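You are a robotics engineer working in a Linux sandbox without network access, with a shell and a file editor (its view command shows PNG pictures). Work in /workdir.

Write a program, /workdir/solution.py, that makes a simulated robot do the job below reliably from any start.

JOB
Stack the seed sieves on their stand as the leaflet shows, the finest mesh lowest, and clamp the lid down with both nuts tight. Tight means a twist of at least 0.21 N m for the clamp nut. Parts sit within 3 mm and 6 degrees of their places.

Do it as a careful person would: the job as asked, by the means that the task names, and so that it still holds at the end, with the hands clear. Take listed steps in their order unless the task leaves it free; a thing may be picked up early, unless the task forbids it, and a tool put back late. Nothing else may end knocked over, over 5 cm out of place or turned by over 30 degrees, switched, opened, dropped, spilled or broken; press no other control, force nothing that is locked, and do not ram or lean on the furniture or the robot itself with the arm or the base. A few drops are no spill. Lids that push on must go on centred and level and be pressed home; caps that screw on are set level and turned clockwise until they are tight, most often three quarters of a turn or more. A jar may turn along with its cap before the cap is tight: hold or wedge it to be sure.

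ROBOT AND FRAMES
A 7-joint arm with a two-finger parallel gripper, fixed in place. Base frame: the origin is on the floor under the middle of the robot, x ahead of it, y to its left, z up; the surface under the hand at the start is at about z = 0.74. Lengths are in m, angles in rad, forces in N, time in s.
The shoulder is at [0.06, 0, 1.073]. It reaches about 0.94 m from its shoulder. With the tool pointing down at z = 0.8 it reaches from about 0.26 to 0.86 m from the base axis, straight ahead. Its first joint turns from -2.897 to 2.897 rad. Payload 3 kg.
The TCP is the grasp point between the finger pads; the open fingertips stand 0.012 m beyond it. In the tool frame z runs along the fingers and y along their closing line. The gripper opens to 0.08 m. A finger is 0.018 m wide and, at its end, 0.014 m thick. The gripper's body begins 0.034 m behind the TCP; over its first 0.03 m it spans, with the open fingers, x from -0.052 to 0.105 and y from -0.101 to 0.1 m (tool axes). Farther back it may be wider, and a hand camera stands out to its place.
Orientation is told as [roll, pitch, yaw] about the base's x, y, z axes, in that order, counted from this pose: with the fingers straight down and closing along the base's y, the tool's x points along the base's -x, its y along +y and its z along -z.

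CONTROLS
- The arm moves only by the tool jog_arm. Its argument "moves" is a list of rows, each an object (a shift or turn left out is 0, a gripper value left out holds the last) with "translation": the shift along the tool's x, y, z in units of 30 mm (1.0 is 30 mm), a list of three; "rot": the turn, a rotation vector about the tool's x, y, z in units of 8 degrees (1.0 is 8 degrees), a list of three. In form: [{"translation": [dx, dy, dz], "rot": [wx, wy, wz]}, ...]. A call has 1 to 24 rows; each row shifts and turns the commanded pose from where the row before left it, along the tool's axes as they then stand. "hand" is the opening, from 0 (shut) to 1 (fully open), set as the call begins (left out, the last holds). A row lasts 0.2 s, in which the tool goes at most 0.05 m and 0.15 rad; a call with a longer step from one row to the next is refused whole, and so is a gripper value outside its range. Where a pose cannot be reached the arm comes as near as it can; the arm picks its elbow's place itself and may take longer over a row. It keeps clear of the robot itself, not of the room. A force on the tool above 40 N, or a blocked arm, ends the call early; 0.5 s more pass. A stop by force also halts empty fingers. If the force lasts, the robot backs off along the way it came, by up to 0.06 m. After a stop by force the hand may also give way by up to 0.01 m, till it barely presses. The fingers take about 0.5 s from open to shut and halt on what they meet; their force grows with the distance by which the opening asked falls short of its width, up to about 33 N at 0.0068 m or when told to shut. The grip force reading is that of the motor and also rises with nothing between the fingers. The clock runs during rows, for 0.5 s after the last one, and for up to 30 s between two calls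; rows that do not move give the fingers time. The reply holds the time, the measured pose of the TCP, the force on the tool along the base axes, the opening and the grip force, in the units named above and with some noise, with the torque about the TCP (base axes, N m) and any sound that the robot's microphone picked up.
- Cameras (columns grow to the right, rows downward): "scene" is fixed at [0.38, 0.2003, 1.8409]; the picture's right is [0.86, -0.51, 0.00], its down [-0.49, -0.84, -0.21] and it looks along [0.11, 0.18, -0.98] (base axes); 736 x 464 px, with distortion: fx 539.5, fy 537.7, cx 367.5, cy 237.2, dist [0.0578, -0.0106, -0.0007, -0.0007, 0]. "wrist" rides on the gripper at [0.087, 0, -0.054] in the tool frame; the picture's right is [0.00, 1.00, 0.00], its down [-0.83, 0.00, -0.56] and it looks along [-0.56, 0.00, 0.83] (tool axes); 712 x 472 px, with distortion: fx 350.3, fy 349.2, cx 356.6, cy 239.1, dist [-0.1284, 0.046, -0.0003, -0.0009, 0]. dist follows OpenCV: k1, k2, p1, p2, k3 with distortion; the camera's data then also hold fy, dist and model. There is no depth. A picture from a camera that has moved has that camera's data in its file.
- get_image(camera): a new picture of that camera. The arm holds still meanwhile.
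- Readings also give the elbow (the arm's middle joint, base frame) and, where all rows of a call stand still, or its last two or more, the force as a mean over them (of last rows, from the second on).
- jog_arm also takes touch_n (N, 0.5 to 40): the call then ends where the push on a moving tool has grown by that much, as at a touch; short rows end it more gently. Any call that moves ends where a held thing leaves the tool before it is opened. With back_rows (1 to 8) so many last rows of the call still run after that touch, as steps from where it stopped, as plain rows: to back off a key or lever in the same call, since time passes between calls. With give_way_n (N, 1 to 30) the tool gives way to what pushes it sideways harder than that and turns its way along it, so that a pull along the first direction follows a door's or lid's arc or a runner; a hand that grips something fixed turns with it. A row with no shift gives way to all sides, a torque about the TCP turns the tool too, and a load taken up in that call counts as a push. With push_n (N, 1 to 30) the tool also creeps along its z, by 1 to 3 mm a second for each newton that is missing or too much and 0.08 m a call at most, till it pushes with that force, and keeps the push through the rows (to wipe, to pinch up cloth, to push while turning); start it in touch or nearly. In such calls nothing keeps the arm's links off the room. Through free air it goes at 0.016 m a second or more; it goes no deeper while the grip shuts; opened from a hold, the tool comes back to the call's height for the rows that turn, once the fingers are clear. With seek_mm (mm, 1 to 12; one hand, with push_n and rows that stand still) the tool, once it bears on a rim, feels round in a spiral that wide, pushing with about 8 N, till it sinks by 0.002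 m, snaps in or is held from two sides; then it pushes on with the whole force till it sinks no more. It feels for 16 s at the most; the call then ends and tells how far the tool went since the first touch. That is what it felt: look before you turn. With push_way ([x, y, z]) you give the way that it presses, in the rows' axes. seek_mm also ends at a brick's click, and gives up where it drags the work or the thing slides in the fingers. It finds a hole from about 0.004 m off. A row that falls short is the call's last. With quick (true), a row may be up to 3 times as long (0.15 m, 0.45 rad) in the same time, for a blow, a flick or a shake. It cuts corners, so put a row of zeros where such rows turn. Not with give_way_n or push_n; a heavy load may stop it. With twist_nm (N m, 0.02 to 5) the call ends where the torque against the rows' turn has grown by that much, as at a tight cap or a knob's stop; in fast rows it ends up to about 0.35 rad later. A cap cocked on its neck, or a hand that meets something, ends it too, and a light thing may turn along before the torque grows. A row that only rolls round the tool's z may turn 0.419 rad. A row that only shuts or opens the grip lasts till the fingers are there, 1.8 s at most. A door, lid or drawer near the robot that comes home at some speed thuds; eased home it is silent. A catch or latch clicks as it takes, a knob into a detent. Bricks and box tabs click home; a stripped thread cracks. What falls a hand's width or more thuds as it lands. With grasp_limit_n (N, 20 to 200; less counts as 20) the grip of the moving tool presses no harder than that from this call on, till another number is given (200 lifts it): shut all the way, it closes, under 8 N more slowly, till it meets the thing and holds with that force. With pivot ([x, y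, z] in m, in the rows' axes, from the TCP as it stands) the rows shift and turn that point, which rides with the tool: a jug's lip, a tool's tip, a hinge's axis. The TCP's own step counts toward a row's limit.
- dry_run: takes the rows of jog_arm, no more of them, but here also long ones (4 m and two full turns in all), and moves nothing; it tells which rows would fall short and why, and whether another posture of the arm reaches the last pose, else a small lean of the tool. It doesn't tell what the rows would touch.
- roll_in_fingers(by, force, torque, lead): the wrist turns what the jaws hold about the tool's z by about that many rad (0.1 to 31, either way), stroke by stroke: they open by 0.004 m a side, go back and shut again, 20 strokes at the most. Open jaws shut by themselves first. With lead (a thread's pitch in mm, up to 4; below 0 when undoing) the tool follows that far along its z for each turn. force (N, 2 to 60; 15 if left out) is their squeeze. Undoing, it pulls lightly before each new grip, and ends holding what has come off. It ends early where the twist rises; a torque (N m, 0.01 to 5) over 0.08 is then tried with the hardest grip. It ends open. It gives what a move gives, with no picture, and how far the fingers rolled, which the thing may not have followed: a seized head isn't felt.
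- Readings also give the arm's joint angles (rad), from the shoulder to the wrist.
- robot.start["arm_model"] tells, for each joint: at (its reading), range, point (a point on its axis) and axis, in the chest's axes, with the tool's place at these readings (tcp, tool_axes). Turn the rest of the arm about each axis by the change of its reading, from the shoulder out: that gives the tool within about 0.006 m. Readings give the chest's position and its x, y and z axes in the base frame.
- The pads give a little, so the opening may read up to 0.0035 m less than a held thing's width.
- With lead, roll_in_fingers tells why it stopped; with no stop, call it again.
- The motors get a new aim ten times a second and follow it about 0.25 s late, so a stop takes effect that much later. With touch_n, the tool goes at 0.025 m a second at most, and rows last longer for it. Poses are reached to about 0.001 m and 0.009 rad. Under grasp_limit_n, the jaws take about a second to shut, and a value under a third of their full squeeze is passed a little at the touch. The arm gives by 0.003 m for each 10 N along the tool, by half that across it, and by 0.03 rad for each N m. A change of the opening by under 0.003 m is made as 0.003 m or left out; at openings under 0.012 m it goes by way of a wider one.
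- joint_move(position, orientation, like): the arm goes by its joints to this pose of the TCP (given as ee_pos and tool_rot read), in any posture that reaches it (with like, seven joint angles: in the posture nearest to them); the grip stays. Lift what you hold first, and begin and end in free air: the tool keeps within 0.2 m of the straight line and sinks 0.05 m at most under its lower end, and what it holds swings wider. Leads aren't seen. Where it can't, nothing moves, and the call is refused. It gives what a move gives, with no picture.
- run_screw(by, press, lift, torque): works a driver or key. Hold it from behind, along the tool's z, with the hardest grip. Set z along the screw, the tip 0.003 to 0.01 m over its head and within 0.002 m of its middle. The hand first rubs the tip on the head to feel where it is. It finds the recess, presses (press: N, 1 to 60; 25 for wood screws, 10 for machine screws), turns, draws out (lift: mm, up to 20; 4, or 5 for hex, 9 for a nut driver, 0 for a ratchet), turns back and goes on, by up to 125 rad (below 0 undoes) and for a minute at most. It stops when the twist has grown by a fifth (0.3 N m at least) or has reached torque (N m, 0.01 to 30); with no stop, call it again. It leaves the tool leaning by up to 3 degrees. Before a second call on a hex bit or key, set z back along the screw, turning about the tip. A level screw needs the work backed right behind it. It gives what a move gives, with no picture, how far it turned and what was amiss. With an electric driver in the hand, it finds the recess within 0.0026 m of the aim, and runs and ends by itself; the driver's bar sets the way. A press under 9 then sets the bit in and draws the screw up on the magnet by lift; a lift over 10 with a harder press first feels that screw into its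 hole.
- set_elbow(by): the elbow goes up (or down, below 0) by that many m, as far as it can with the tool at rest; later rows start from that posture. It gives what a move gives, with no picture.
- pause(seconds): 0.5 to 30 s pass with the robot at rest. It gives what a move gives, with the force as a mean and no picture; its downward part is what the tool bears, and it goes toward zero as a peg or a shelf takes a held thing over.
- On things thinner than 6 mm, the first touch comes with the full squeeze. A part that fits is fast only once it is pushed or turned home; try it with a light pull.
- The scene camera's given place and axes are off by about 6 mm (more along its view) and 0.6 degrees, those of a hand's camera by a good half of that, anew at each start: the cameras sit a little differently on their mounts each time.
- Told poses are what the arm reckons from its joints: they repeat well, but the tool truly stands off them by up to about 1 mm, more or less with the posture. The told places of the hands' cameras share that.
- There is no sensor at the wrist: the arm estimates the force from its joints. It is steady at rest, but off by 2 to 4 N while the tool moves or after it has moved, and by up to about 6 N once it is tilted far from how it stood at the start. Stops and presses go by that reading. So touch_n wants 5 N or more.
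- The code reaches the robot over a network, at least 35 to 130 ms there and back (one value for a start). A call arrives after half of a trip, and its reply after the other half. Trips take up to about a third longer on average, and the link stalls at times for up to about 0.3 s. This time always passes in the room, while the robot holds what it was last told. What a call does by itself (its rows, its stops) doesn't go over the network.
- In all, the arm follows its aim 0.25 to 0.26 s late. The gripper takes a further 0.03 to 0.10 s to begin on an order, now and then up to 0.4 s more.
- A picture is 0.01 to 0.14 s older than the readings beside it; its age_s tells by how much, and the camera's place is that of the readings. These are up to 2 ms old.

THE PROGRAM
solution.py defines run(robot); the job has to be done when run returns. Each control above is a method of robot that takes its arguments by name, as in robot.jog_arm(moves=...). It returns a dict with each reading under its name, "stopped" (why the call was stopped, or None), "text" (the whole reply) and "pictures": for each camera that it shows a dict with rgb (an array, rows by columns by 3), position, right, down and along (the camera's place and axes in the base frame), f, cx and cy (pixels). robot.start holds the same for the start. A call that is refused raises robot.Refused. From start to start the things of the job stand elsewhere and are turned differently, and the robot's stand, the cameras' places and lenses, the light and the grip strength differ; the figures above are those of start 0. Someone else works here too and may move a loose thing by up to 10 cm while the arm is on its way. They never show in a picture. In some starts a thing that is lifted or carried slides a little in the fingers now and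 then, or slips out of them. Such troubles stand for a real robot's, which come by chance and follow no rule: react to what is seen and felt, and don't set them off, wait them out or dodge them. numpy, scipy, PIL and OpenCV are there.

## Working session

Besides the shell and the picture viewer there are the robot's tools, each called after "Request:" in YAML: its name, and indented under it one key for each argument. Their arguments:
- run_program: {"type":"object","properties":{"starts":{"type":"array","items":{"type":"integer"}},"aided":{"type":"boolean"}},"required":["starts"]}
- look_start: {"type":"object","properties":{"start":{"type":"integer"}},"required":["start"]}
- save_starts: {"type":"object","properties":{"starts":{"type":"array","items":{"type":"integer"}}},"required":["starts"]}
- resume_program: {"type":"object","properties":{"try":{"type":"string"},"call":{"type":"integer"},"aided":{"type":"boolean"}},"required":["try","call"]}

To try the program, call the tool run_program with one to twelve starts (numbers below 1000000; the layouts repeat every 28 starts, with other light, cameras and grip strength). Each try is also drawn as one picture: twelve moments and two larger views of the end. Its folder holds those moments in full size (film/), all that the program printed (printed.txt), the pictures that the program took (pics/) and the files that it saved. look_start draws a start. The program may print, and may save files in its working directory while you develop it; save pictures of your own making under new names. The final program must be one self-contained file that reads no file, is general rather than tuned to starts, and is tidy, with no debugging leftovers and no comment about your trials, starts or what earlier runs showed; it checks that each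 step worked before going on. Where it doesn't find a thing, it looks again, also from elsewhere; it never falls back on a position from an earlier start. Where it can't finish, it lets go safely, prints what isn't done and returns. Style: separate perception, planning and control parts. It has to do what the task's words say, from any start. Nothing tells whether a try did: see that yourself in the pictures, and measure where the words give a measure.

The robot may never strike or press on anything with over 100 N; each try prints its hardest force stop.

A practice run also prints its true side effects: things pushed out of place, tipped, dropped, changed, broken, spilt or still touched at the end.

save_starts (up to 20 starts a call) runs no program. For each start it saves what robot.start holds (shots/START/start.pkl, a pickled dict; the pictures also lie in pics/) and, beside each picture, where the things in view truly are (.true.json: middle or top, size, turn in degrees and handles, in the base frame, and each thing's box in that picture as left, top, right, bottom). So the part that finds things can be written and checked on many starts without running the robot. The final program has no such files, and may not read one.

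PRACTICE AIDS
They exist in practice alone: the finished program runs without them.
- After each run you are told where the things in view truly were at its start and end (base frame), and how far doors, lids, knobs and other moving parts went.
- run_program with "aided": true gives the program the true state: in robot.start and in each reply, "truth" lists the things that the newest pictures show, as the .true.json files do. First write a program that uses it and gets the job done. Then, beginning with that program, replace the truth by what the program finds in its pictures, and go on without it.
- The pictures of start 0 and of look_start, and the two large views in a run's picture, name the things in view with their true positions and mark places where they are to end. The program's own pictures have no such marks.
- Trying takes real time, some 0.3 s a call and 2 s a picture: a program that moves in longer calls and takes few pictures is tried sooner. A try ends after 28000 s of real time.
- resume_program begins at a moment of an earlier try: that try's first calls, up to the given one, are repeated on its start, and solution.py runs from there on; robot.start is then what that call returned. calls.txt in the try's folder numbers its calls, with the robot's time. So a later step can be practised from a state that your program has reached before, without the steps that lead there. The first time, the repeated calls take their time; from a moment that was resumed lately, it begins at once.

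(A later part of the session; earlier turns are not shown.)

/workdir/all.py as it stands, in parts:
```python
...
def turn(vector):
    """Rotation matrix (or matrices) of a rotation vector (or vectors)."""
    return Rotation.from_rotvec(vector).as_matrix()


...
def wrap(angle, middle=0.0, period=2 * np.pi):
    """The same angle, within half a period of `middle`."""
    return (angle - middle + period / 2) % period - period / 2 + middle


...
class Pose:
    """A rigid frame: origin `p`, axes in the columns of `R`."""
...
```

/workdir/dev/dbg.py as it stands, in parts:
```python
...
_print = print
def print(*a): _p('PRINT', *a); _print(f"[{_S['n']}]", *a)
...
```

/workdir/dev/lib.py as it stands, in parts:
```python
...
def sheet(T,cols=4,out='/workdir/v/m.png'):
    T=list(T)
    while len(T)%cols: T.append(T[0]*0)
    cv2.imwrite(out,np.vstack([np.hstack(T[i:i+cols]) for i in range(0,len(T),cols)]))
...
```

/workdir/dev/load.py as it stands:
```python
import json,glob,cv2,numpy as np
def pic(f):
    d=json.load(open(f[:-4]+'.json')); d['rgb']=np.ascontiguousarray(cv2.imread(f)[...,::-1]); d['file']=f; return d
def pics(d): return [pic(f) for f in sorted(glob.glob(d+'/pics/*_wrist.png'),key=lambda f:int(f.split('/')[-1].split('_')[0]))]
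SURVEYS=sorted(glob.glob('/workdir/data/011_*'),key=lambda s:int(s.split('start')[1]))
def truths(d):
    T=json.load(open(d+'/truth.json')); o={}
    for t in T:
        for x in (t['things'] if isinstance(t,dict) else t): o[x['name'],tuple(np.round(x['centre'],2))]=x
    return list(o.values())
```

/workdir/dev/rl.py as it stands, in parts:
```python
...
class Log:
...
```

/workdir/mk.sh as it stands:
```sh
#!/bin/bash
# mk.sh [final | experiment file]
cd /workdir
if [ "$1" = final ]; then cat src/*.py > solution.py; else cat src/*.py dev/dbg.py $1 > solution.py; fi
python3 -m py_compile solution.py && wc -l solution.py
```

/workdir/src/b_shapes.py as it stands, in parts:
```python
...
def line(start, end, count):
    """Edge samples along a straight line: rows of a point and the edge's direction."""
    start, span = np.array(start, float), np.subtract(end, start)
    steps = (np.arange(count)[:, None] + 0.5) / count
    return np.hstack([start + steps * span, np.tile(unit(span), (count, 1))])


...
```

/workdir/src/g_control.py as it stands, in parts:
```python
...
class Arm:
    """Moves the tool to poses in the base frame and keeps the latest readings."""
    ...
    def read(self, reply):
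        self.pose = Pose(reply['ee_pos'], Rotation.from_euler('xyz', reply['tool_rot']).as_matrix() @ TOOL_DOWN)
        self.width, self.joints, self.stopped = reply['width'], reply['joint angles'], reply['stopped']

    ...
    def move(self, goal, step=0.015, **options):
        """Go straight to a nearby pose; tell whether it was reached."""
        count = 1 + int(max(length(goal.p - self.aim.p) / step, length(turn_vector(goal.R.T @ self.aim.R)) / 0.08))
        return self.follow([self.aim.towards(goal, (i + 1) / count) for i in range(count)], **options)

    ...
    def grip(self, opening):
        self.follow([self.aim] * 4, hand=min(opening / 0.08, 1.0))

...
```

```bash
cd /workdir; for s in 21 0 8; do echo == $s; sed -n '/TIGHTEN/,$p' runs/015_start$s/log.txt | head -22 | grep -v feel | cut -c1-200; done; echo == 13; sed -n '/INSTALL the left nut/,$p' runs/015_start13/log.txt | head -56| cut -c1-230
```

```text
== 21
[351 584s] TIGHTEN the left nut 
[355 588s]   f134 refit_stand stand m0.54 d[ 0.2 -0.2 -0. ] r[-1. -1. -1.] ERR [-0.2 -0.3 -0.5] tilt 0|0
[358 654s] roll_in_fingers [561.2 383.6 957. ] w 41.8 F [2.3, -0.1, 1.8] fingers rolled: 17.628 | strokes: 7
[365 664s]   f135 refit_stand stand m0.52 d[ 0.1 -0.1 -0.1] r[-1. -1.  1.] ERR [-0.2 -0.2 -0.6] tilt 0|0
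[368 730s] roll_in_fingers [561.6 384.1 953.3] w 41.6 F [1.2, -2.0, 1.6] fingers rolled: 17.628 | strokes: 7
[375 741s]   f136 refit_stand stand m0.54 d[ 0.1 -0.4  0. ] r[-1. -1. -0.] ERR [-0.3 -0.4 -0.7] tilt 0|0
[378 770s] roll_in_fingers [561.4 383.6 953.5] w 42.7 F [0.7, -0.2, 1.8] fingers rolled: 3.543 | strokes: 4 | stopped: the twist at the wrist rose to the torque asked for
[380 772s]   f137 shows_in_place nut m0.45 d[-0.2  0.2  2.6] r[-4. 15. -0.] ERR [-0.3 -0.7  1.3] tilt 1|0
[380 772s]   shows_in_place False
[380 772s] TROUBLE the left nut does not come down tight
[380 772s] PRINT Attempt 1 to g the left nut: the left nut does not come down tight.
[380 772s] TIGHTEN the left nut 
[387 780s]   f138 refit_stand stand m0.53 d[0.4 0.  0.4] r[-1. -1. -1.] ERR [-0.1 -0.1 -0.5] tilt 0|0
[390 810s] roll_in_fingers [560.8 383.3 955.5] w 40.3 F [1.6, 0.1, 1.9] fingers rolled: 2.339 | strokes: 4 | stopped: the twist at the wrist rose to the torque asked for
[392 812s]   f139 shows_in_place nut m0.40 d[ 0.6 -0.2  1.6] r[  0. -25.  -0.] ERR [ 0.3 -0.9  0.5] tilt 1|0
[392 812s]   shows_in_place False
[392 812s] TROUBLE the left nut does not come down tight
[392 812s] PRINT Attempt 2 to g the left nut: the left nut does not come down tight.
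== 0
[342 562s] TIGHTEN the left nut 
[346 565s]   f137 refit_stand stand m0.52 d[-0.1  0.2 -0.3] r[ 1. -1.  2.] ERR [-0.6  0.9 -0.3] tilt 0|0
[349 630s] roll_in_fingers [489.6 460.4 956.1] w 42.4 F [1.7, -0.8, 0.9] fingers rolled: 17.279 | strokes: 7
[356 640s]   f138 refit_stand stand m0.50 d[ 0.1  0.4 -0.1] r[ 1. -1.  2.] ERR [ 0.2  1.1 -0.3] tilt 0|0
[359 704s] roll_in_fingers [488.7 460.4 953.3] w 42.4 F [0.9, -1.1, 1.0] fingers rolled: 17.279 | strokes: 7
[366 714s]   f139 refit_stand stand m0.51 d[-0.1  0.   0.1] r[ 0. -1.  4.] ERR [-0.1  1.  -0.3] tilt 0|0
[369 744s] roll_in_fingers [488.3 460.4 954.6] w 42.7 F [1.0, -0.1, -0.8] fingers rolled: 3.543 | strokes: 4 | stopped: the twist at the wrist rose to the torque asked for
[371 745s]   f140 shows_in_place nut m0.39 d[-1.4  0.   2.4] r[24. 35.  0.] ERR [-1.3  0.6  1.5] tilt 2|0
[371 745s]   shows_in_place False
[371 745s] TROUBLE the left nut does not come down tight
[371 745s] PRINT Attempt 1 to g the left nut: the left nut does not come down tight.
[371 745s] TIGHTEN the left nut 
[378 753s]   f141 refit_stand stand m0.49 d[ 0. -0. -0.] r[ 0. -1.  3.] ERR [-0.4  1.  -0.3] tilt 0|0
[381 799s] roll_in_fingers [488.  460.6 955.4] w 42.1 F [2.5, -1.2, 2.1] fingers rolled: 1.763 | strokes: 6 | stopped: the twist at the wrist rose to the torque asked for
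[383 801s]   f142 shows_in_place nut m0.53 d[ 0.  -0.6  2.7] r[  6. -19.   0.] ERR [-0.7 -0.1  1.9] tilt 1|0
[383 801s]   shows_in_place False
[383 801s] TROUBLE the left nut does not come down tight
[383 801s] PRINT Attempt 2 to g the left nut: the left nut does not come down tight.
== 8
[324 494s] TIGHTEN the left nut 
[327 496s]   f129 refit_stand stand m0.53 d[-0.1  0.2 -0.1] r[ 0. -0.  1.] ERR [-0.1 -0.1 -0.9] tilt 0|0
[330 560s] roll_in_fingers [575.2 268.8 956.4] w 42.5 F [-0.3, 1.0, 0.9] fingers rolled: 17.279 | strokes: 7
[338 571s]   f130 refit_stand stand m0.55 d[ 0.3 -0.  -0.1] r[ 0. -0.  2.] ERR [ 0.1 -0.2 -1. ] tilt 0|0
[341 635s] roll_in_fingers [574.8 269.2 953.6] w 42.5 F [-1.0, -0.2, 0.7] fingers rolled: 17.279 | strokes: 7
[347 644s]   f131 refit_stand stand m0.52 d[-0.3  0.   0. ] r[ 0. -0. -0.] ERR [-0.3 -0.2 -1. ] tilt 0|0
[350 672s] roll_in_fingers [575.  268.8 953.5] w 42.8 F [-2.3, 0.7, 1.2] fingers rolled: 3.665 | strokes: 4 | stopped: the twist at the wrist rose to the torque asked for
[352 674s]   f132 shows_in_place nut m0.43 d[-0.9  0.1  3. ] r[28. 19.  0.] ERR [-1.  -0.5  1.5] tilt 2|0
[352 674s]   shows_in_place False
[352 674s] TROUBLE the left nut does not come down tight
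[352 674s] PRINT Attempt 1 to g the left nut: the left nut does not come down tight.
[352 674s] TIGHTEN the left nut 
[359 682s]   f133 refit_stand stand m0.54 d[ 0.2  0.4 -0. ] r[ 0. -1. -1.] ERR [-0.2  0.1 -1. ] tilt 0|0
[362 755s] roll_in_fingers [575.6 269.6 954.9] w 40.5 F [-1.4, -0.3, 0.7] fingers rolled: 11.065 | strokes: 9 | stopped: the twist at the wrist rose to the torque asked for
[364 757s]   f134 shows_in_place nut m0.55 d[ 1.3 -0.3  2.7] r[ 1. -3. -0.] ERR [ 1.  -1.3  1.2] tilt 0|0
[364 757s]   shows_in_place False
[364 757s] TROUBLE the left nut does not come down tight
[364 757s] PRINT Attempt 2 to g the left nut: the left nut does not come down tight.
== 13
[303 473s] INSTALL the left nut
[308 483s]   f122 in_hand nut m0.62 d[ 0.  0. -0.] r[0. 0. 0.] ERR [-0.7  0.3  1.5] tilt 0|1
[308 483s]   f123 in_hand nut m0.62 d[-0.4 -0.1  0.2] r[-2. -7.  0.] ERR [-0.4  0.4  1.3] tilt 0|1
[308 483s]   f124 refit_stand stand m0.44 d[ 0.8  0.4 -0.1] r[-1. -0.  1.] ERR [ 0.3  0.2 -0.1] tilt 0|0
[310 485s]   f125 in_hand nut m0.68 d[0. 0. 0.] r[0. 0. 0.] ERR [-0.9  0.2  1.5] tilt 0|1
[310 485s]   f126 in_hand nut m0.69 d[-0.5 -0.   0.3] r[ -2. -11.  -0.] ERR [-0.5  0.4  1.2] tilt 1|1
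[310 485s]   f127 refit_stand stand m0.48 d[ 0.1 -0.1  0.1] r[ 0. -2. -2.] ERR [0.2 0.2 0. ] tilt 0|0
[312 488s]   feel: before [ 0.3 -0.1 -0.6] end-goal [ 0.3 -0.2 11.6] [2. 4. 0.] j3 0.042 True
[313 488s]   f128 in_hand nut m0.62 d[ 0.  0. -0.] r[0. 0. 0.] ERR [-1.1 -0.   0.8] tilt 0|1
[313 488s]   f129 in_hand nut m0.63 d[-0.5 -0.   0.3] r[-5. -7.  0.] ERR [-0.7  0.2  0.5] tilt 1|1
[315 491s]   feel: before [ 0.5  0.1 -0.3] end-goal [ 0.5 -0.1 11.8] [2. 4. 0.] j3 0.042 True
[316 491s]   f130 in_hand nut m0.65 d[ 0.  0. -0.] r[0. 0. 0.] ERR [-0.6  0.2  1.5] tilt 0|0
[316 491s]   f131 in_hand nut m0.66 d[-0.5 -0.   0.3] r[-3. -4.  0.] ERR [-0.2  0.4  1.2] tilt 0|0
[318 493s]   feel: before [0.4 0.5 0.2] end-goal [ 0.  -0.2  6.1] [2. 4. 0.] j3 0.044 True
[321 497s]   f132 shows_in_place nut m0.58 d[-1.3 -0.3  2.4] r[-5. 17. -0.] ERR [-0.4 -0.1  1.9] tilt 1|0
[321 497s]   shows_in_place True
[321 497s] TIGHTEN the left nut 
[324 499s]   f133 refit_stand stand m0.49 d[ 0.3  0.5 -0. ] r[ 1. -2.  2.] ERR [ 0.1  0.5 -0. ] tilt 0|0
[326 503s]   feel: before [0.1 0.1 0.3] end-goal [-0.1 -0.1  0.3] [ 2.  4. -2.] j3 0.052 False
[327 566s] roll_in_fingers [431.1 388.1 956.8] w 42.4 F [-0.3, -0.3, -0.2] fingers rolled: 17.279 | strokes: 7
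[336 578s]   f134 refit_stand stand m0.51 d[ 0.5  0.1 -0.2] r[ 0. -3.  1.] ERR [ 0.1  0.5 -0.3] tilt 0|0
[338 582s]   feel: before [ 0.6  0.4 -0.1] end-goal [ 0.6  0.4 -0.1] [-2. -2. -3.] j3 0.225 False
[339 644s] roll_in_fingers [430.5 388.8 954.5] w 42.4 F [0.5, 0.2, 0.6] fingers rolled: 17.279 | strokes: 7
[348 657s]   f135 refit_stand stand m0.51 d[0.1 0.2 0.3] r[ 1. -2.  3.] ERR [-0.3  0.6 -0.1] tilt 0|0
[350 660s]   feel: before [-0.9  0.1 -0.5] end-goal [-0.6  0.2  0.2] [-0. -3. -3.] j3 0.044 False
[351 686s] roll_in_fingers [431.1 388.3 954.2] w 42.8 F [-0.6, 0.5, -0.2] fingers rolled: 3.543 | strokes: 4 | stopped: the twist at the wrist rose to the torque asked for
[353 688s]   f136 shows_in_place nut m0.48 d[ 0.7  1.1 -0.3] r[ 13. -11.   0.] ERR [ 0.5  1.4 -0.9] tilt 1|0
[353 688s]   shows_in_place False
[353 688s] TROUBLE the left nut does not come down tight
[353 688s] PRINT Attempt 1 to g the left nut: the left nut does not come down tight.
[353 688s] TIGHTEN the left nut 
[360 696s]   f137 refit_stand stand m0.50 d[ 0.6 -0.2  0.3] r[ 1. -3. -0.] ERR [0.8 0.2 0.1] tilt 0|0
[362 700s]   feel: before [0.4 0.2 0.1] end-goal [ 0.5  0.2 -0.7] [ 0.  0. -0.] j3 0.175 False
[363 715s] roll_in_fingers [431.2 388.4 955.6] w 42.0 F [0.2, -0.9, 0.8] fingers rolled: 0.838 | strokes: 2 | stopped: the twist at the wrist rose to the torque asked for
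[365 716s]   f138 shows_in_place nut m0.39 d[-0.9 -0.6  2.5] r[-0. 22.  0.] ERR [-0.7 -0.5  2. ] tilt 1|0
[365 716s]   shows_in_place False
[365 716s] TROUBLE the left nut does not come down tight
[365 716s] PRINT Attempt 2 to g the left nut: the left nut does not come down tight.
[365 716s] TIGHTEN the left nut 
[372 724s]   f139 refit_stand stand m0.51 d[ 0.4  0.  -0.1] r[ 0. -3.  1.] ERR [ 0.6  0.2 -0. ] tilt 0|0
[374 728s]   feel: before [-0.1  0.5  0.2] end-goal [0.2 0.3 0.1] [-1.  2. -5.] j3 0.209 False
[375 788s] roll_in_fingers [431.  386.6 956.8] w 41.2 F [0.4, 0.1, -0.5] fingers rolled: 4.747 | strokes: 9
[378 792s] jog_arm [ 430.5  386.  1060.4] w 41.2 F [1.3, -0.6, 0.3] out of reach, approached as far as the arm can: row 1 (row 1: joint 2, 7 at its end (1 is at the shoulder); short by 0.0 m and 0.105 rad)
[379 792s] jog_arm [ 430.3  386.1 1060.6] w 41.2 F [1.0, -0.5, 0.7] out of reach, approached as far as the arm can: row 1 (row 1: joint 2, 7 at its end (1 is at the shoulder); short by 0.001 m and 0.122 rad)
[382 795s]   f140 refit_stand stand m0.48 d[ 0.4 -0.8 -0.5] r[ 1.  0. -6.] ERR [ 0.8 -0.8 -0.6] tilt 0|0
[383 796s] jog_arm [431.1 383.8 996. ] w 41.2 F [-0.5, 1.1, -0.3] out of reach, approached as far as the arm can: row 1 (row 1: joint 2, 7 at its end (1 is at the shoulder); short by 0.012 m and 0.017 rad)
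[384 798s]   feel: before [-0.5 -3.4 35.5] end-goal [-0.5 -3.4 35.2] [    3.    -3. -2744.] j3 -1.92 False
[384 798s] TROUBLE the fingers met something above the left nut
[384 798s] PRINT Attempt 3 to g the left nut: the fingers met something above the left nut.
[384 798s] TIGHTEN the left nut 
[390 805s]   f141 refit_stand stand m0.47 d[ 0.   0.4 -0.2] r[ 2.  1. -0.] ERR [ 0.9 -0.7 -0.8] tilt 0|0
[392 808s]   feel: before [-0.5 -3.9 35.9] end-goal [-0.5 -3.9 35.5] [    3.    -3. -2744.] j3 -1.92 False
[392 808s] TROUBLE the fingers met something above the left nut
[392 808s] PRINT Attempt 4 to g the left nut: the fingers met something above the left nut.
[392 808s] TIGHTEN the left nut 
[397 814s]   f142 refit_stand stand m0.46 d[-0.   0.6 -0. ] r[ 2.  0. -0.] ERR [ 1.  -0.5 -0.7] tilt 0|0
```

```bash
cd /workdir/dev && python3 - <<'E'
from rl import *
for n in ('015_21','015_0','015_8','015_13'):
    L=Log(n)
    o=[]
    for c in L.calls:
        if c[1]=='roll_in_fingers': o.append(f"roll {c[3]['fingers rolled']}/{c[3]['strokes']}{'T' if c[3]['stopped'] else ''} j3={c[3]['joint angles'][2]}")
        if c[1]=='get_image' and c[0]>300:
            T=c[3].get('truth'); T=T['things'] if isinstance(T,dict) else T
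            y=[x['yaw'] for x in T if x['name']=='clamp nut' and x['centre'][2]>.94]; s=[x['yaw'] for x in T if x['name']=='sieve stand']
            if y and (not o or o[-1].startswith('roll')): o.append(f'yaw {y[0]:.0f}/{s[0]:.0f}')
    print(n,'; '.join(o))
for c in L.calls:
    if (327<=c[0]<=339 or 372<=c[0]<=386 or (c[0]>420)) and c[1]!='get_image': print(c[0],c[1],{k:v for k,v in c[2].items() if k in('moves','hand','touch_n')},c[3]['ee_pos'],c[3]['tool_rot'][2],c[3]['joint angles'],(c[3]['stopped'] or '')[:90])
print([ (c[0],c[3]['stopped']) for c in L.calls if c[3]['stopped'] and 'as much as' not in c[3]['stopped'] and 'twist' not in c[3]['stopped']])
print(L.calls[374][3]['text'])
E
```

```text
015_21 yaw -57/-49; roll 17.628/7 j3=-0.045; yaw 8/-49; roll 17.628/7 j3=-0.047; yaw 89/-49; roll 3.543/4T j3=0.112; yaw -69/-49; roll 2.339/4T j3=0.204; yaw -72/-48; roll 0.017/2T j3=0.033; yaw -72/-48; roll 0.017/2T j3=0.049; yaw -72/-48; roll 0.035/2T j3=0.065; yaw -72/-48; roll 0.017/2T j3=0.077; yaw -72/-48; roll 2.356/5T j3=0.216; yaw -73/-48; roll 0.035/2T j3=0.023; yaw -73/-48
015_0 yaw 30/-62; roll 17.279/7 j3=0.014; yaw 122/-61; roll 17.279/7 j3=0.012; yaw -148/-61; roll 3.543/4T j3=0.15; yaw 18/-61; roll 1.763/6T j3=0.29; yaw 16/-61; roll 0.646/2T j3=-0.047; yaw 16/-61; roll 8.744/6T j3=0.435; yaw 12/-61; roll 0.017/2T j3=0.028; yaw 12/-61; roll 1.588/6T j3=0.312; yaw 11/-61; roll 0.855/2T j3=0.07; yaw 11/-61; roll 0.017/2T j3=0.079; yaw 10/-61
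015_8 yaw -75/-70; roll 17.279/7 j3=0.005; yaw 15/-70; roll 17.279/7 j3=-0.009; yaw 105/-70; roll 3.665/4T j3=0.124; yaw -88/-70; roll 11.065/9T j3=0.316; yaw -94/-70; roll 1.641/5T j3=0.225; yaw -94/-70; roll 0.017/2T j3=-0.002; yaw -94/-70; roll 0.017/2T j3=0.014; yaw -94/-70; roll 0.017/2T j3=0.024; yaw -94/-70; roll 0.017/2T j3=0.035; yaw -94/-70; roll 0.017/2T j3=0.045; yaw -94/-70
015_13 yaw 81/-54; roll 17.279/7 j3=0.216; yaw 172/-53; roll 17.279/7 j3=0.248; yaw -98/-54; roll 3.543/4T j3=0.164; yaw 69/-54; roll 0.838/2T j3=0.202; yaw 68/-54; roll 4.747/9 j3=-1.721; yaw 66/-54
327 roll_in_fingers {} [0.4311, 0.3881, 0.9568] -0.944 [0.592, 0.117, 0.216, 2.246, -0.03, 0.77, 1.772] 
328 jog_arm {'moves': 6} [0.4317, 0.3874, 0.9977] -0.944 [0.586, 0.051, 0.22, 2.213, -0.009, 0.869, 1.756] 
329 jog_arm {'moves': 2} [0.432, 0.3875, 1.0604] -0.944 [0.581, -0.026, 0.222, 2.131, 0.012, 1.026, 1.742] 
330 joint_move {} [0.4311, 0.388, 1.0604] -0.944 [0.583, -0.026, 0.222, 2.131, 0.012, 1.025, 1.744] 
331 jog_arm {'moves': 14} [0.431, 0.388, 1.0599] 0.641 [0.585, -0.019, 0.222, 2.122, 0.002, 1.038, 0.166] 
332 joint_move {} [0.431, 0.388, 1.0598] 0.637 [0.585, -0.019, 0.222, 2.122, 0.002, 1.038, 0.169] 
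333 jog_arm {'moves': 4} [0.4317, 0.3887, 0.9981] 0.637 [0.583, 0.058, 0.227, 2.199, -0.021, 0.887, 0.185] 
334 joint_move {} [0.4316, 0.3886, 0.9978] 0.637 [0.583, 0.058, 0.227, 2.199, -0.021, 0.885, 0.185] 
335 jog_arm {'moves': 4, 'hand': 0.5} [0.4316, 0.3886, 0.9978] 0.637 [0.583, 0.058, 0.227, 2.199, -0.021, 0.885, 0.185] 
337 jog_arm {'moves': 3, 'touch_n': 7} [0.4321, 0.3888, 0.963] 0.637 [0.585, 0.113, 0.227, 2.229, -0.038, 0.803, 0.199] 
338 jog_arm {'moves': 4, 'touch_n': 6} [0.4321, 0.3888, 0.957] 0.637 [0.585, 0.124, 0.225, 2.234, -0.044, 0.787, 0.201] 
339 roll_in_fingers {} [0.4305, 0.3888, 0.9545] -0.944 [0.564, 0.12, 0.248, 2.251, -0.042, 0.757, 1.782] 
373 jog_arm {'moves': 3, 'touch_n': 7} [0.4307, 0.3885, 0.9621] 0.638 [0.6, 0.113, 0.211, 2.232, -0.033, 0.799, 0.192] 
374 jog_arm {'moves': 4, 'touch_n': 6} [0.431, 0.3883, 0.956] 0.638 [0.6, 0.124, 0.209, 2.238, -0.037, 0.785, 0.195] 
375 roll_in_fingers {} [0.431, 0.3866, 0.9568] -2.098 [2.143, 1.443, -1.721, 2.129, 1.381, 1.627, 2.096] 
376 jog_arm {'moves': 6} [0.4307, 0.387, 0.9978] -2.098 [2.065, 1.649, -1.899, 2.087, 1.475, 1.89, 2.073] 
377 jog_arm {'moves': 2} [0.4309, 0.3865, 1.061] -2.098 [2.026, 1.555, -1.993, 2.009, 1.367, 1.939, 2.075] 
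378 jog_arm {'moves': 24} [0.4305, 0.386, 1.0604] -2.115 [1.943, 1.723, -2.091, 2.007, 1.489, 2.098, 2.07] 
379 jog_arm {'moves': 6} [0.4303, 0.3861, 1.0606] -2.115 [1.943, 1.721, -2.091, 2.005, 1.487, 2.1, 2.07] 
380 jog_arm {'moves': 4} [0.4309, 0.3839, 0.996] -2.108 [2.039, 1.724, -1.934, 2.094, 1.524, 1.958, 2.072] 
381 jog_arm {'moves': 4, 'hand': 0.5} [0.4311, 0.3838, 0.996] -2.108 [2.039, 1.724, -1.934, 2.093, 1.524, 1.958, 2.072] 
383 jog_arm {'moves': 3, 'touch_n': 7} [0.4311, 0.3838, 0.996] -2.108 [2.039, 1.724, -1.934, 2.093, 1.524, 1.958, 2.072] 
384 jog_arm {'moves': 4, 'touch_n': 6} [0.4311, 0.3838, 0.9897] -2.108 [2.046, 1.73, -1.92, 2.1, 1.532, 1.95, 2.073] 
385 jog_arm {'moves': 2} [0.4312, 0.3837, 0.9898] -2.108 [2.044, 1.73, -1.92, 2.1, 1.532, 1.95, 2.073] 
386 jog_arm {'moves': 4, 'hand': 0.59} [0.4312, 0.3837, 0.9899] -2.108 [2.044, 1.73, -1.92, 2.1, 1.532, 1.95, 2.073] 
421 jog_arm {'moves': 2} [0.4314, 0.3834, 0.992] -2.108 [2.044, 1.723, -1.922, 2.098, 1.525, 1.948, 2.072] 
422 jog_arm {'moves': 4, 'hand': 0.575} [0.4314, 0.3834, 0.992] -2.108 [2.044, 1.723, -1.922, 2.098, 1.525, 1.948, 2.072] 
423 jog_arm {'moves': 6} [0.4306, 0.3834, 1.0332] -2.108 [2.025, 1.642, -1.977, 2.053, 1.44, 1.96, 2.07] 
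424 jog_arm {'moves': 5} [0.4386, 0.4059, 1.0511] -2.075 [1.923, 1.723, -2.072, 1.946, 1.52, 2.084, 2.075] 
[(139, 'stopped in row 2: the force on the tool passed its limit at 48 N (the readings are from after the stop); the commanded pose is now the measured one')]
time: 787.5
ee_pos: [0.431, 0.3866, 0.9568]
tool_rot: [0.004, 0.0, -2.098]
ft_force: [0.4, 0.1, -0.5]
mean force: [0.45, 0.08, -0.59]
torque: [0.08, 0.13, -0.09]
width: 0.0412
grasp_force: 0.1
joint angles: [2.143, 1.443, -1.721, 2.129, 1.381, 1.627, 2.096]
elbow: [-0.04, 0.3061, 1.1251]
chest position: [0.0001, -0.0, 1.0732]
chest axes: [[1.0, 0.0, 0.0], [0.0, 1.0, 0.0], [0.0, 0.0, 1.0]]
stops so far: 1, the hardest at 48 N
fingers rolled: 4.747
strokes: 9
```

```bash
cd /workdir/dev && grep -E '^\[1(2[5-9]|3[0-9]|4[0-9]) ' ../runs/015_start13/log.txt | cut -c1-220; python3 - <<'E'
from rl import *
L=Log('015_13')
for c in L.calls:
    if (130<=c[0]<=142) and c[1]!='get_image': print(c[0],c[1],{k:v for k,v in c[2].items() if k in('moves','hand','touch_n')},c[3]['ee_pos'],c[3]['tool_rot'],c[3]['ft_force'],c[3]['width'],(c[3]['stopped'] or '')[:50])
E
grep -h 'jog_arm' ../runs/015_start*/log.txt | awk '{print $0}' | sed 's/.*\] w/w/' | cut -c1-60 | tr '\n' ';'
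```

```text
[126 212s]   f52 shows_in_place yellow sieve m0.55 d[ 0.5 -0.2 -0.4] r[ -8. -10.  -0.] ERR [-0.2  0.4  0.1] tilt 1|0
[126 212s]   shows_in_place True
[126 212s] FETCH orange sieve
[126 212s]   grasp (array([ 1.163,  0.749,  0.766,  1.754,  0.024, -0.022]), 'z', 24.0)
[132 221s]   f53 track_part orange sieve m0.61 d[-0.1 -0.   2.7] r[-32. -24.   0.] ERR [-0.5  0.7  0.6] tilt 1|0
[132 221s]     match_in 0.61
[132 221s]   grasp (array([ 1.164,  0.749,  0.77 ,  1.753, -0.01 , -0.003]), 'z', 24.0)
[134 222s]   f54 track_part orange sieve m0.59 d[ 0.  -0.1  0.3] r[-5. -2.  0.] ERR [-0.4  0.7  0.9] tilt 1|0
[134 222s]     match_in 0.58
[134 222s]   grasp (array([ 1.164,  0.749,  0.77 ,  1.753, -0.014,  0.001]), 'z', 24.0)
[138 229s]   feel: before [-0.4  0.3  0.2] end-goal [-0.6  0.1  0. ] [ 1. -2.  2.] j3 0.002 False
[139 230s] jog_arm [355.6 688.1 770.6] w 3.6 F [0.3, -0.1, 1.0] stopped in row 2: the force on the tool passed its limit at 48 N (the readings are from after the stop); the commanded pose is now the measured one
[141 232s]   f55 in_hand orange sieve m0.43 d[0.  0.  0.4] r[0. 0. 0.] ERR [1.3 0.8 1.2] tilt 1|0
[141 232s]   f56 in_hand orange sieve m0.61 d[-1.2  0.1  0.5] r[ 4. -8.  0.] ERR [0.3 0.8 0.7] tilt 1|0
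[141 232s] INSTALL the orange sieve
[146 244s]   f57 in_hand orange sieve m0.61 d[0.  0.  0.1] r[0. 0. 0.] ERR [-0.7  0.6  0.4] tilt 0|1
[146 244s]   f58 in_hand orange sieve m0.60 d[ 0.1 -0.  -0.1] r[1. 2. 0.] ERR [-0.6  0.5  0.5] tilt 0|1
[146 244s]   f59 refit_stand stand m0.50 d[-0.   0.2 -0.1] r[-0. -1.  1.] ERR [-0.6  0.8  0.5] tilt 0|0
130 jog_arm {'moves': 9} [0.3568, 0.6869, 0.906] [-0.022, -0.021, 2.92] [0.5, -0.5, 0.0] 0.0176 
131 jog_arm {'moves': 4, 'hand': 0.75} [0.3569, 0.6872, 0.9057] [-0.022, -0.021, 2.918] [0.3, -1.1, -0.1] 0.06 
133 jog_arm {'moves': 3} [0.3559, 0.6877, 0.8195] [-0.002, 0.009, 2.92] [0.2, -0.4, -0.2] 0.06 
135 jog_arm {'moves': 4, 'hand': 0.22499999999999998} [0.3562, 0.6877, 0.8194] [-0.002, 0.009, 2.92] [0.5, 0.7, 0.1] 0.0184 
136 jog_arm {'moves': 1} [0.3565, 0.688, 0.8157] [0.002, 0.016, 2.918] [-0.3, -0.7, 0.5] 0.0184 
137 jog_arm {'moves': 3, 'touch_n': 7} [0.3559, 0.6884, 0.7763] [0.002, 0.016, 2.92] [0.4, -0.4, 0.3] 0.0184 
138 jog_arm {'moves': 4, 'touch_n': 6} [0.3557, 0.6882, 0.7701] [0.002, 0.016, 2.92] [-0.2, -0.4, 0.0] 0.0184 
139 jog_arm {'moves': 4, 'hand': 0.0} [0.3556, 0.6881, 0.7706] [0.002, 0.016, 2.92] [0.3, -0.1, 1.0] 0.0036 stopped in row 2: the force on the tool passed its
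140 jog_arm {'moves': 7} [0.3553, 0.6885, 0.8205] [0.002, 0.016, 2.92] [-0.3, -0.7, -0.6] 0.0036 
142 jog_arm {'moves': 16} [0.2575, 0.4603, 0.9996] [-0.002, 0.0, 2.92] [0.5, -1.2, -0.8] 0.0036 
w 4.0 F [2.0, -0.9, 1.6] ;w 3.8 F [2.8, 0.5, 1.6] ;w 3.6 F [0.6, -1.2, 1.3] ;w 3.5 F [1.0, -1.2, 0.7] ;w 3.8 F [0.4, -0.3, 0.6] ;w 3.8 F [1.4, -2.5, 0.3] ;w 21.0 F [0.7, -0.2, 0.3] ;w 23.6 F [3.3, -2.3, 4.2] ;w 20.2 F [1.1, -1.2, 2.9] ;w 20.6 F [2.4, -2.2, 3.2] ;w 27.1 F [1.7, 0.8, 1.2] ;w 4.0 F [1.2, -0.5, 2.1] ;w 4.0 F [0.9, -0.1, 1.4] ;w 3.2 F [0.4, -0.5, 0.7] ;w 4.0 F [1.8, -0.3, 1.1] ;w 3.6 F [0.3, -0.1, 1.0] stopped in row 2: the force on the ;w 4.0 F [-0.5, 0.3, 2.1] ;w 20.8 F [0.6, -0.2, -0.2] ;w 23.2 F [-0.1, -0.1, 0.7] ;w 20.4 F [0.4, -1.1, 0.1] ;w 20.8 F [0.3, -0.3, -0.5] ;w 27.2 F [-0.2, -0.8, 0.6] ;w 41.2 F [1.3, -0.6, 0.3] out of reach, approached as far as;w 41.2 F [1.0, -0.5, 0.7] out of reach, approached as far as;w 41.2 F [-0.5, 1.1, -0.3] out of reach, approached as far a;w 46.0 F [0.4, -0.4, -0.8] out of reach, approached as far a;w 3.0 F [-1.4, -1.4, 1.6] ;w 3.7 F [-0.4, -0.4, 1.9] ;w 3.4 F [1.0, 0.7, 2.0] ;w 3.8 F [2.9, -2.6, 1.7] ;w 3.7 F [3.0, -1.5, 3.7] ;w 4.2 F [-0.4, -0.5, 3.1] ;w 21.0 F [-0.2, -1.3, 1.7] ;w 23.4 F [-1.1, -1.3, 2.6] ;w 20.3 F [-0.3, -0.9, 2.5] ;w 20.3 F [0.7, -0.3, 3.9] ;w 27.2 F [-0.1, -2.7, 2.4] ;w 3.7 F [-1.4, 0.6, 2.2] ;w 4.1 F [-1.2, 1.2, 3.9] ;w 3.7 F [-2.3, 0.5, 4.4] ;w 3.4 F [-1.6, 0.0, 3.4] ;w 3.1 F [-0.6, 1.2, 3.3] ;w 3.7 F [-0.9, 0.3, 2.4] ;w 21.1 F [-0.8, -0.6, 2.1] ;w 23.5 F [-1.2, -0.5, 1.0] ;w 20.4 F [-1.2, 0.1, 2.3] ;w 19.7 F [-2.2, -0.3, 1.6] ;w 27.2 F [-0.6, 1.2, 2.1] ;
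```

```bash
cd /workdir && cat > dev/e9.py <<'E'
def experiment(robot):
    arm = Arm(robot)
    def tz(n=14):
        R = [robot.jog_arm(moves=[{}]) for _ in range(n)]
        arm.read(R[-1]); return np.mean([r['torque'][2] for r in R]), np.std([r['torque'][2] for r in R]), R[-1]['grasp_force']
    def yaw():
        T = robot.get_image(camera='wrist')['truth']; T = T['things'] if isinstance(T, dict) else T
        return [x['yaw'] for x in T if x['name'] == 'clamp nut' and x['centre'][2] > .94] + [x['yaw'] for x in T if x['name'] == 'sieve stand']
    def rot(a): arm.move(arm.aim @ Pose(R=turn([0, 0, a])))
    def sweep(step, n, lim):
        b = tz(30); _print('open', np.round(b, 3), yaw())
        arm.grip(0); _print('shut', np.round(tz(), 3), arm.width)
        y0 = arm.pose.yaw
        for i in range(n):
            rot(step); t = tz()
            _print(f'{np.degrees(step*(i+1)):.1f}/{np.degrees(wrap(y0-arm.pose.yaw)):.1f} tz {t[0]-b[0]:.2f}', yaw(), end='; ')
            if abs(t[0] - b[0]) > lim: break
        _print()
    sweep(0.02, 12, 0.42)
    arm.grip(0.04); arm.grip(0); rot(-0.7); arm.grip(0.04)
    sweep(0.05, 22, 0.6)
    arm.grip(0.04)
    for lim in (100, 200):
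        arm.grip(0.06); t0 = robot.jog_arm(moves=[{}])['time']
        r = robot.jog_arm(moves=[{}], hand=0, grasp_limit_n=lim); _print(lim, r['time'] - t0, r['width'], r['grasp_force'], robot.jog_arm(moves=[{}]*4)['grasp_force'])
    arm.grip(0.06)
E
./mk.sh dev/e9.py
```

```text
1580 solution.py
```

Request:
resume_program:
  try: "015_start8"
  call: 350
  aided: true

```text
start 8: the program ran to its end; ended at 1150 s after 650 calls; force stops 0; side effects: none; picture: runs/016_start8/film.png
truly, at the start (base frame, m): sieve stand middle [0.598, 0.207, 0.846], turned -70.0 degrees; catch pan middle [0.694, 0.409, 0.76], turned -78.0 degrees; blue sieve middle [0.543, 0.592, 0.76], turned -78.0 degrees; green sieve middle [0.672, 0.512, 0.76], turned -78.0 degrees; yellow sieve middle [0.565, 0.375, 0.76], turned 41.0 degrees; orange sieve middle [0.65, 0.614, 0.76], turned -78.0 degrees; red sieve middle [0.564, 0.489, 0.76], turned -78.0 degrees; sieve lid middle [0.722, -0.035, 0.758], turned -7.0 degrees; clamp bar middle [0.654, -0.116, 0.758], turned -80.0 degrees; steel washer middle [0.734, -0.112, 0.754], turned -80.0 degrees; steel washer middle [0.745, -0.171, 0.754], turned -80.0 degrees; clamp nut middle [0.859, -0.076, 0.747], turned -71.0 degrees; clamp nut middle [0.763, 0.095, 0.752], turned -157.0 degrees
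truly, at the end (base frame, m): sieve stand middle [0.598, 0.207, 0.846], turned -70.0 degrees; catch pan middle [0.598, 0.207, 0.771], turned -11.0 degrees; blue sieve middle [0.598, 0.207, 0.795], turned -119.0 degrees; green sieve middle [0.598, 0.208, 0.819], turned -108.0 degrees; yellow sieve middle [0.598, 0.208, 0.843], turned 72.0 degrees; orange sieve middle [0.598, 0.208, 0.867], turned -107.0 degrees; red sieve middle [0.598, 0.208, 0.891], turned -112.0 degrees; sieve lid middle [0.598, 0.208, 0.913], turned 18.0 degrees; clamp bar middle [0.598, 0.207, 0.932], turned -70.0 degrees; steel washer middle [0.62, 0.146, 0.938], turned -50.0 degrees; steel washer middle [0.575, 0.269, 0.938], turned -57.0 degrees; clamp nut middle [0.859, -0.076, 0.747], turned -71.0 degrees; clamp nut middle [0.575, 0.269, 0.947], turned -98.0 degrees; sieve tray middle [0.618, 0.5, 0.744], turned -78.0 degrees; sieve leaflet middle [0.925, 0.336, 0.873], turned -70.0 degrees; clamp parts tray middle [0.718, -0.054, 0.746], turned -80.0 degrees
open [-0.154  0.006  0.   ] [-88.0, -70.0]
shut [-0.024  0.081 24.1  ] 0.0258
1.1/0.9 tz 0.21 [-89.0, -70.0]; 2.3/2.1 tz 0.24 [-91.0, -70.0]; 3.4/3.3 tz 0.30 [-91.0, -70.0]; 4.6/4.5 tz 0.28 [-92.0, -70.0]; 5.7/5.7 tz 0.34 [-93.0, -70.0]; 6.9/6.6 tz 0.39 [-94.0, -70.0]; 8.0/7.8 tz 0.28 [-95.0, -70.0]; 9.2/9.0 tz 0.25 [-95.0, -70.0]; 10.3/10.2 tz 0.23 [-96.0, -70.0]; 11.5/11.4 tz 0.12 [-96.0, -70.0]; 12.6/12.6 tz 0.20 [-97.0, -70.0]; 13.8/13.8 tz 0.35 [-97.0, -70.0]; 
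open [-0.001  0.008  0.1  ] [-65.0, -70.0]
shut [-0.008  0.029 23.8  ] 0.0255
2.9/2.9 tz -0.09 [-68.0, -70.0]; 5.7/5.8 tz -0.16 [-71.0, -70.0]; 8.6/8.6 tz -0.03 [-73.0, -70.0]; 11.5/11.4 tz -0.17 [-76.0, -70.0]; 14.3/14.3 tz -0.11 [-79.0, -70.0]; 17.2/17.0 tz -0.13 [-81.0, -70.0]; 20.1/19.9 tz 0.01 [-84.0, -70.0]; 22.9/22.8 tz 0.13 [-87.0, -70.0]; 25.8/25.6 tz 0.08 [-89.0, -70.0]; 28.6/28.4 tz -0.02 [-92.0, -70.0]; 31.5/31.1 tz 0.10 [-94.0, -70.0]; 34.4/33.9 tz 0.19 [-96.0, -70.0]; 37.2/36.9 tz 0.13 [-97.0, -70.0]; 40.1/39.6 tz 0.21 [-97.0, -70.0]; 43.0/42.7 tz 0.14 [-98.0, -70.0]; 45.8/45.5 tz 0.01 [-98.0, -70.0]; 48.7/48.4 tz -0.13 [-98.0, -70.0]; 51.6/51.3 tz -0.10 [-98.0, -70.0]; 54.4/54.3 tz -0.23 [-98.0, -70.0]; 57.3/57.1 tz -0.27 [-98.0, -70.0]; 60.2/60.3 tz -0.23 [-98.0, -70.0]; 63.0/63.0 tz -0.03 [-98.0, -70.0]; 
100 1.0 0.0272 23.8 23.8
200 0.900000000000091 0.0272 23.5 23.7
```

```bash
cd /workdir/dev && python3 - <<'E'
from rl import *
import matplotlib; matplotlib.use('Agg'); import matplotlib.pyplot as plt
L=Log('016_8'); C=[c[3] for c in L.calls if 'torque' in c[3]]
t=np.array([c['time'] for c in C]); T=np.array([c['torque'] for c in C]); F=np.array([c['ft_force'] for c in C])
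f,a=plt.subplots(4,1,figsize=(15,9),sharex=True)
a[0].plot(t,T[:,2],'.-');a[0].grid();a[1].plot(t,T[:,:2],'-');a[2].plot(t,F);a[3].plot(t,[min(c['width'],.029) for c in C]); plt.tight_layout(); plt.savefig('../v/m.png',dpi=80)
E
```

```text
Traceback (most recent call last):
  File "<stdin>", line 2, in <module>
ModuleNotFoundError: No module named 'matplotlib'
```

View /workdir/v/m.png

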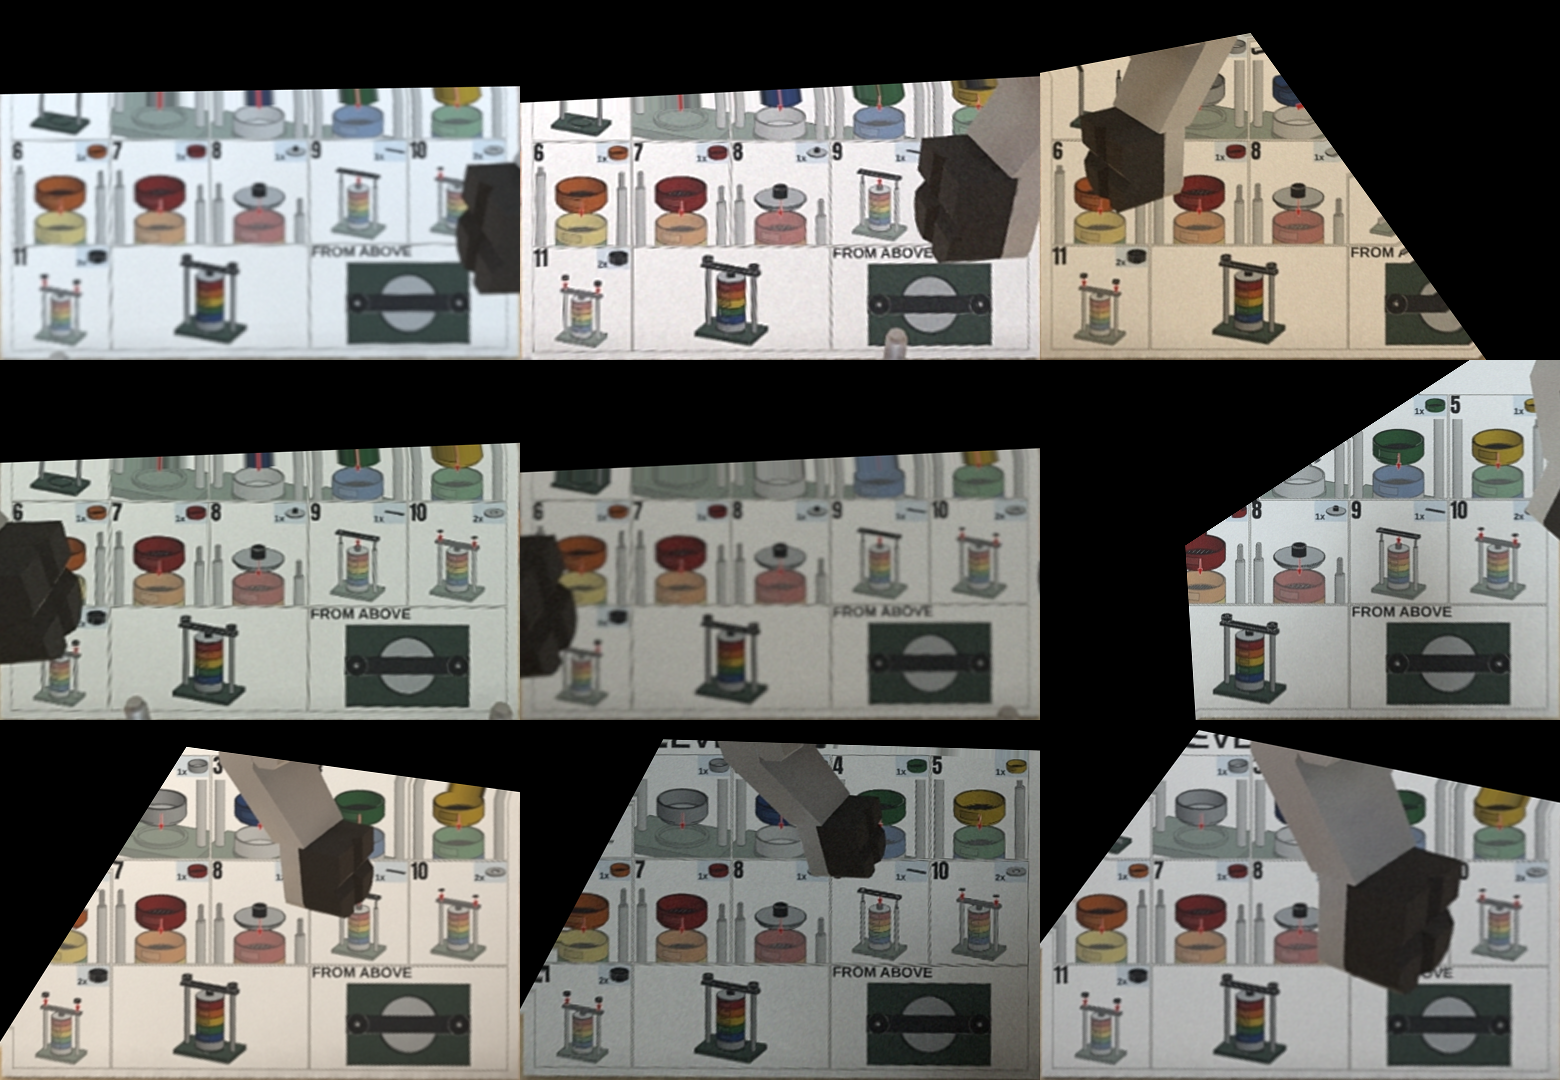

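```bash
cd /workdir/dev && cat >> lib.py <<'E'
import os
if os.path.exists('/workdir/v/m.png'): os.remove('/workdir/v/m.png')
def plot(t,panels,w=1200,h=170):
    T=[]
    for name,Y in panels:
        Y=np.array(Y,float).reshape(len(t),-1); im=np.full((h,w,3),255,'u1'); lo,hi=Y.min(),Y.max()+1e-9
        y=lambda v:(h-6-(v-lo)/(hi-lo)*(h-12)); x=(t-t[0])/(t[-1]-t[0])*(w-1)
        if lo<0<hi: cv2.line(im,(0,int(y(0))),(w,int(y(0))),(190,)*3)
        for c,col in zip(Y.T,[(0,0,220),(0,150,0),(220,0,0)]): cv2.polylines(im,[np.int32(np.c_[x,y(c)])],False,col)
        cv2.putText(im,f'{name} {lo:.3f}..{hi:.3f}',(3,12),0,.45,(0,0,0)); im[-1]=0; T.append(im)
    sheet(T,1)
E
python3 - <<'E'
from rl import *
L=Log('016_8'); C=[c[3] for c in L.calls if 'torque' in c[3]]
t=np.array([c['time'] for c in C]); T=np.array([c['torque'] for c in C]); F=np.array([c['ft_force'] for c in C])
plot(t,[('tz',T[:,2]),('txy',T[:,:2]),('F',F),('w',[min(c['width'],.029) for c in C])])
E
```

```text
(no output)
```

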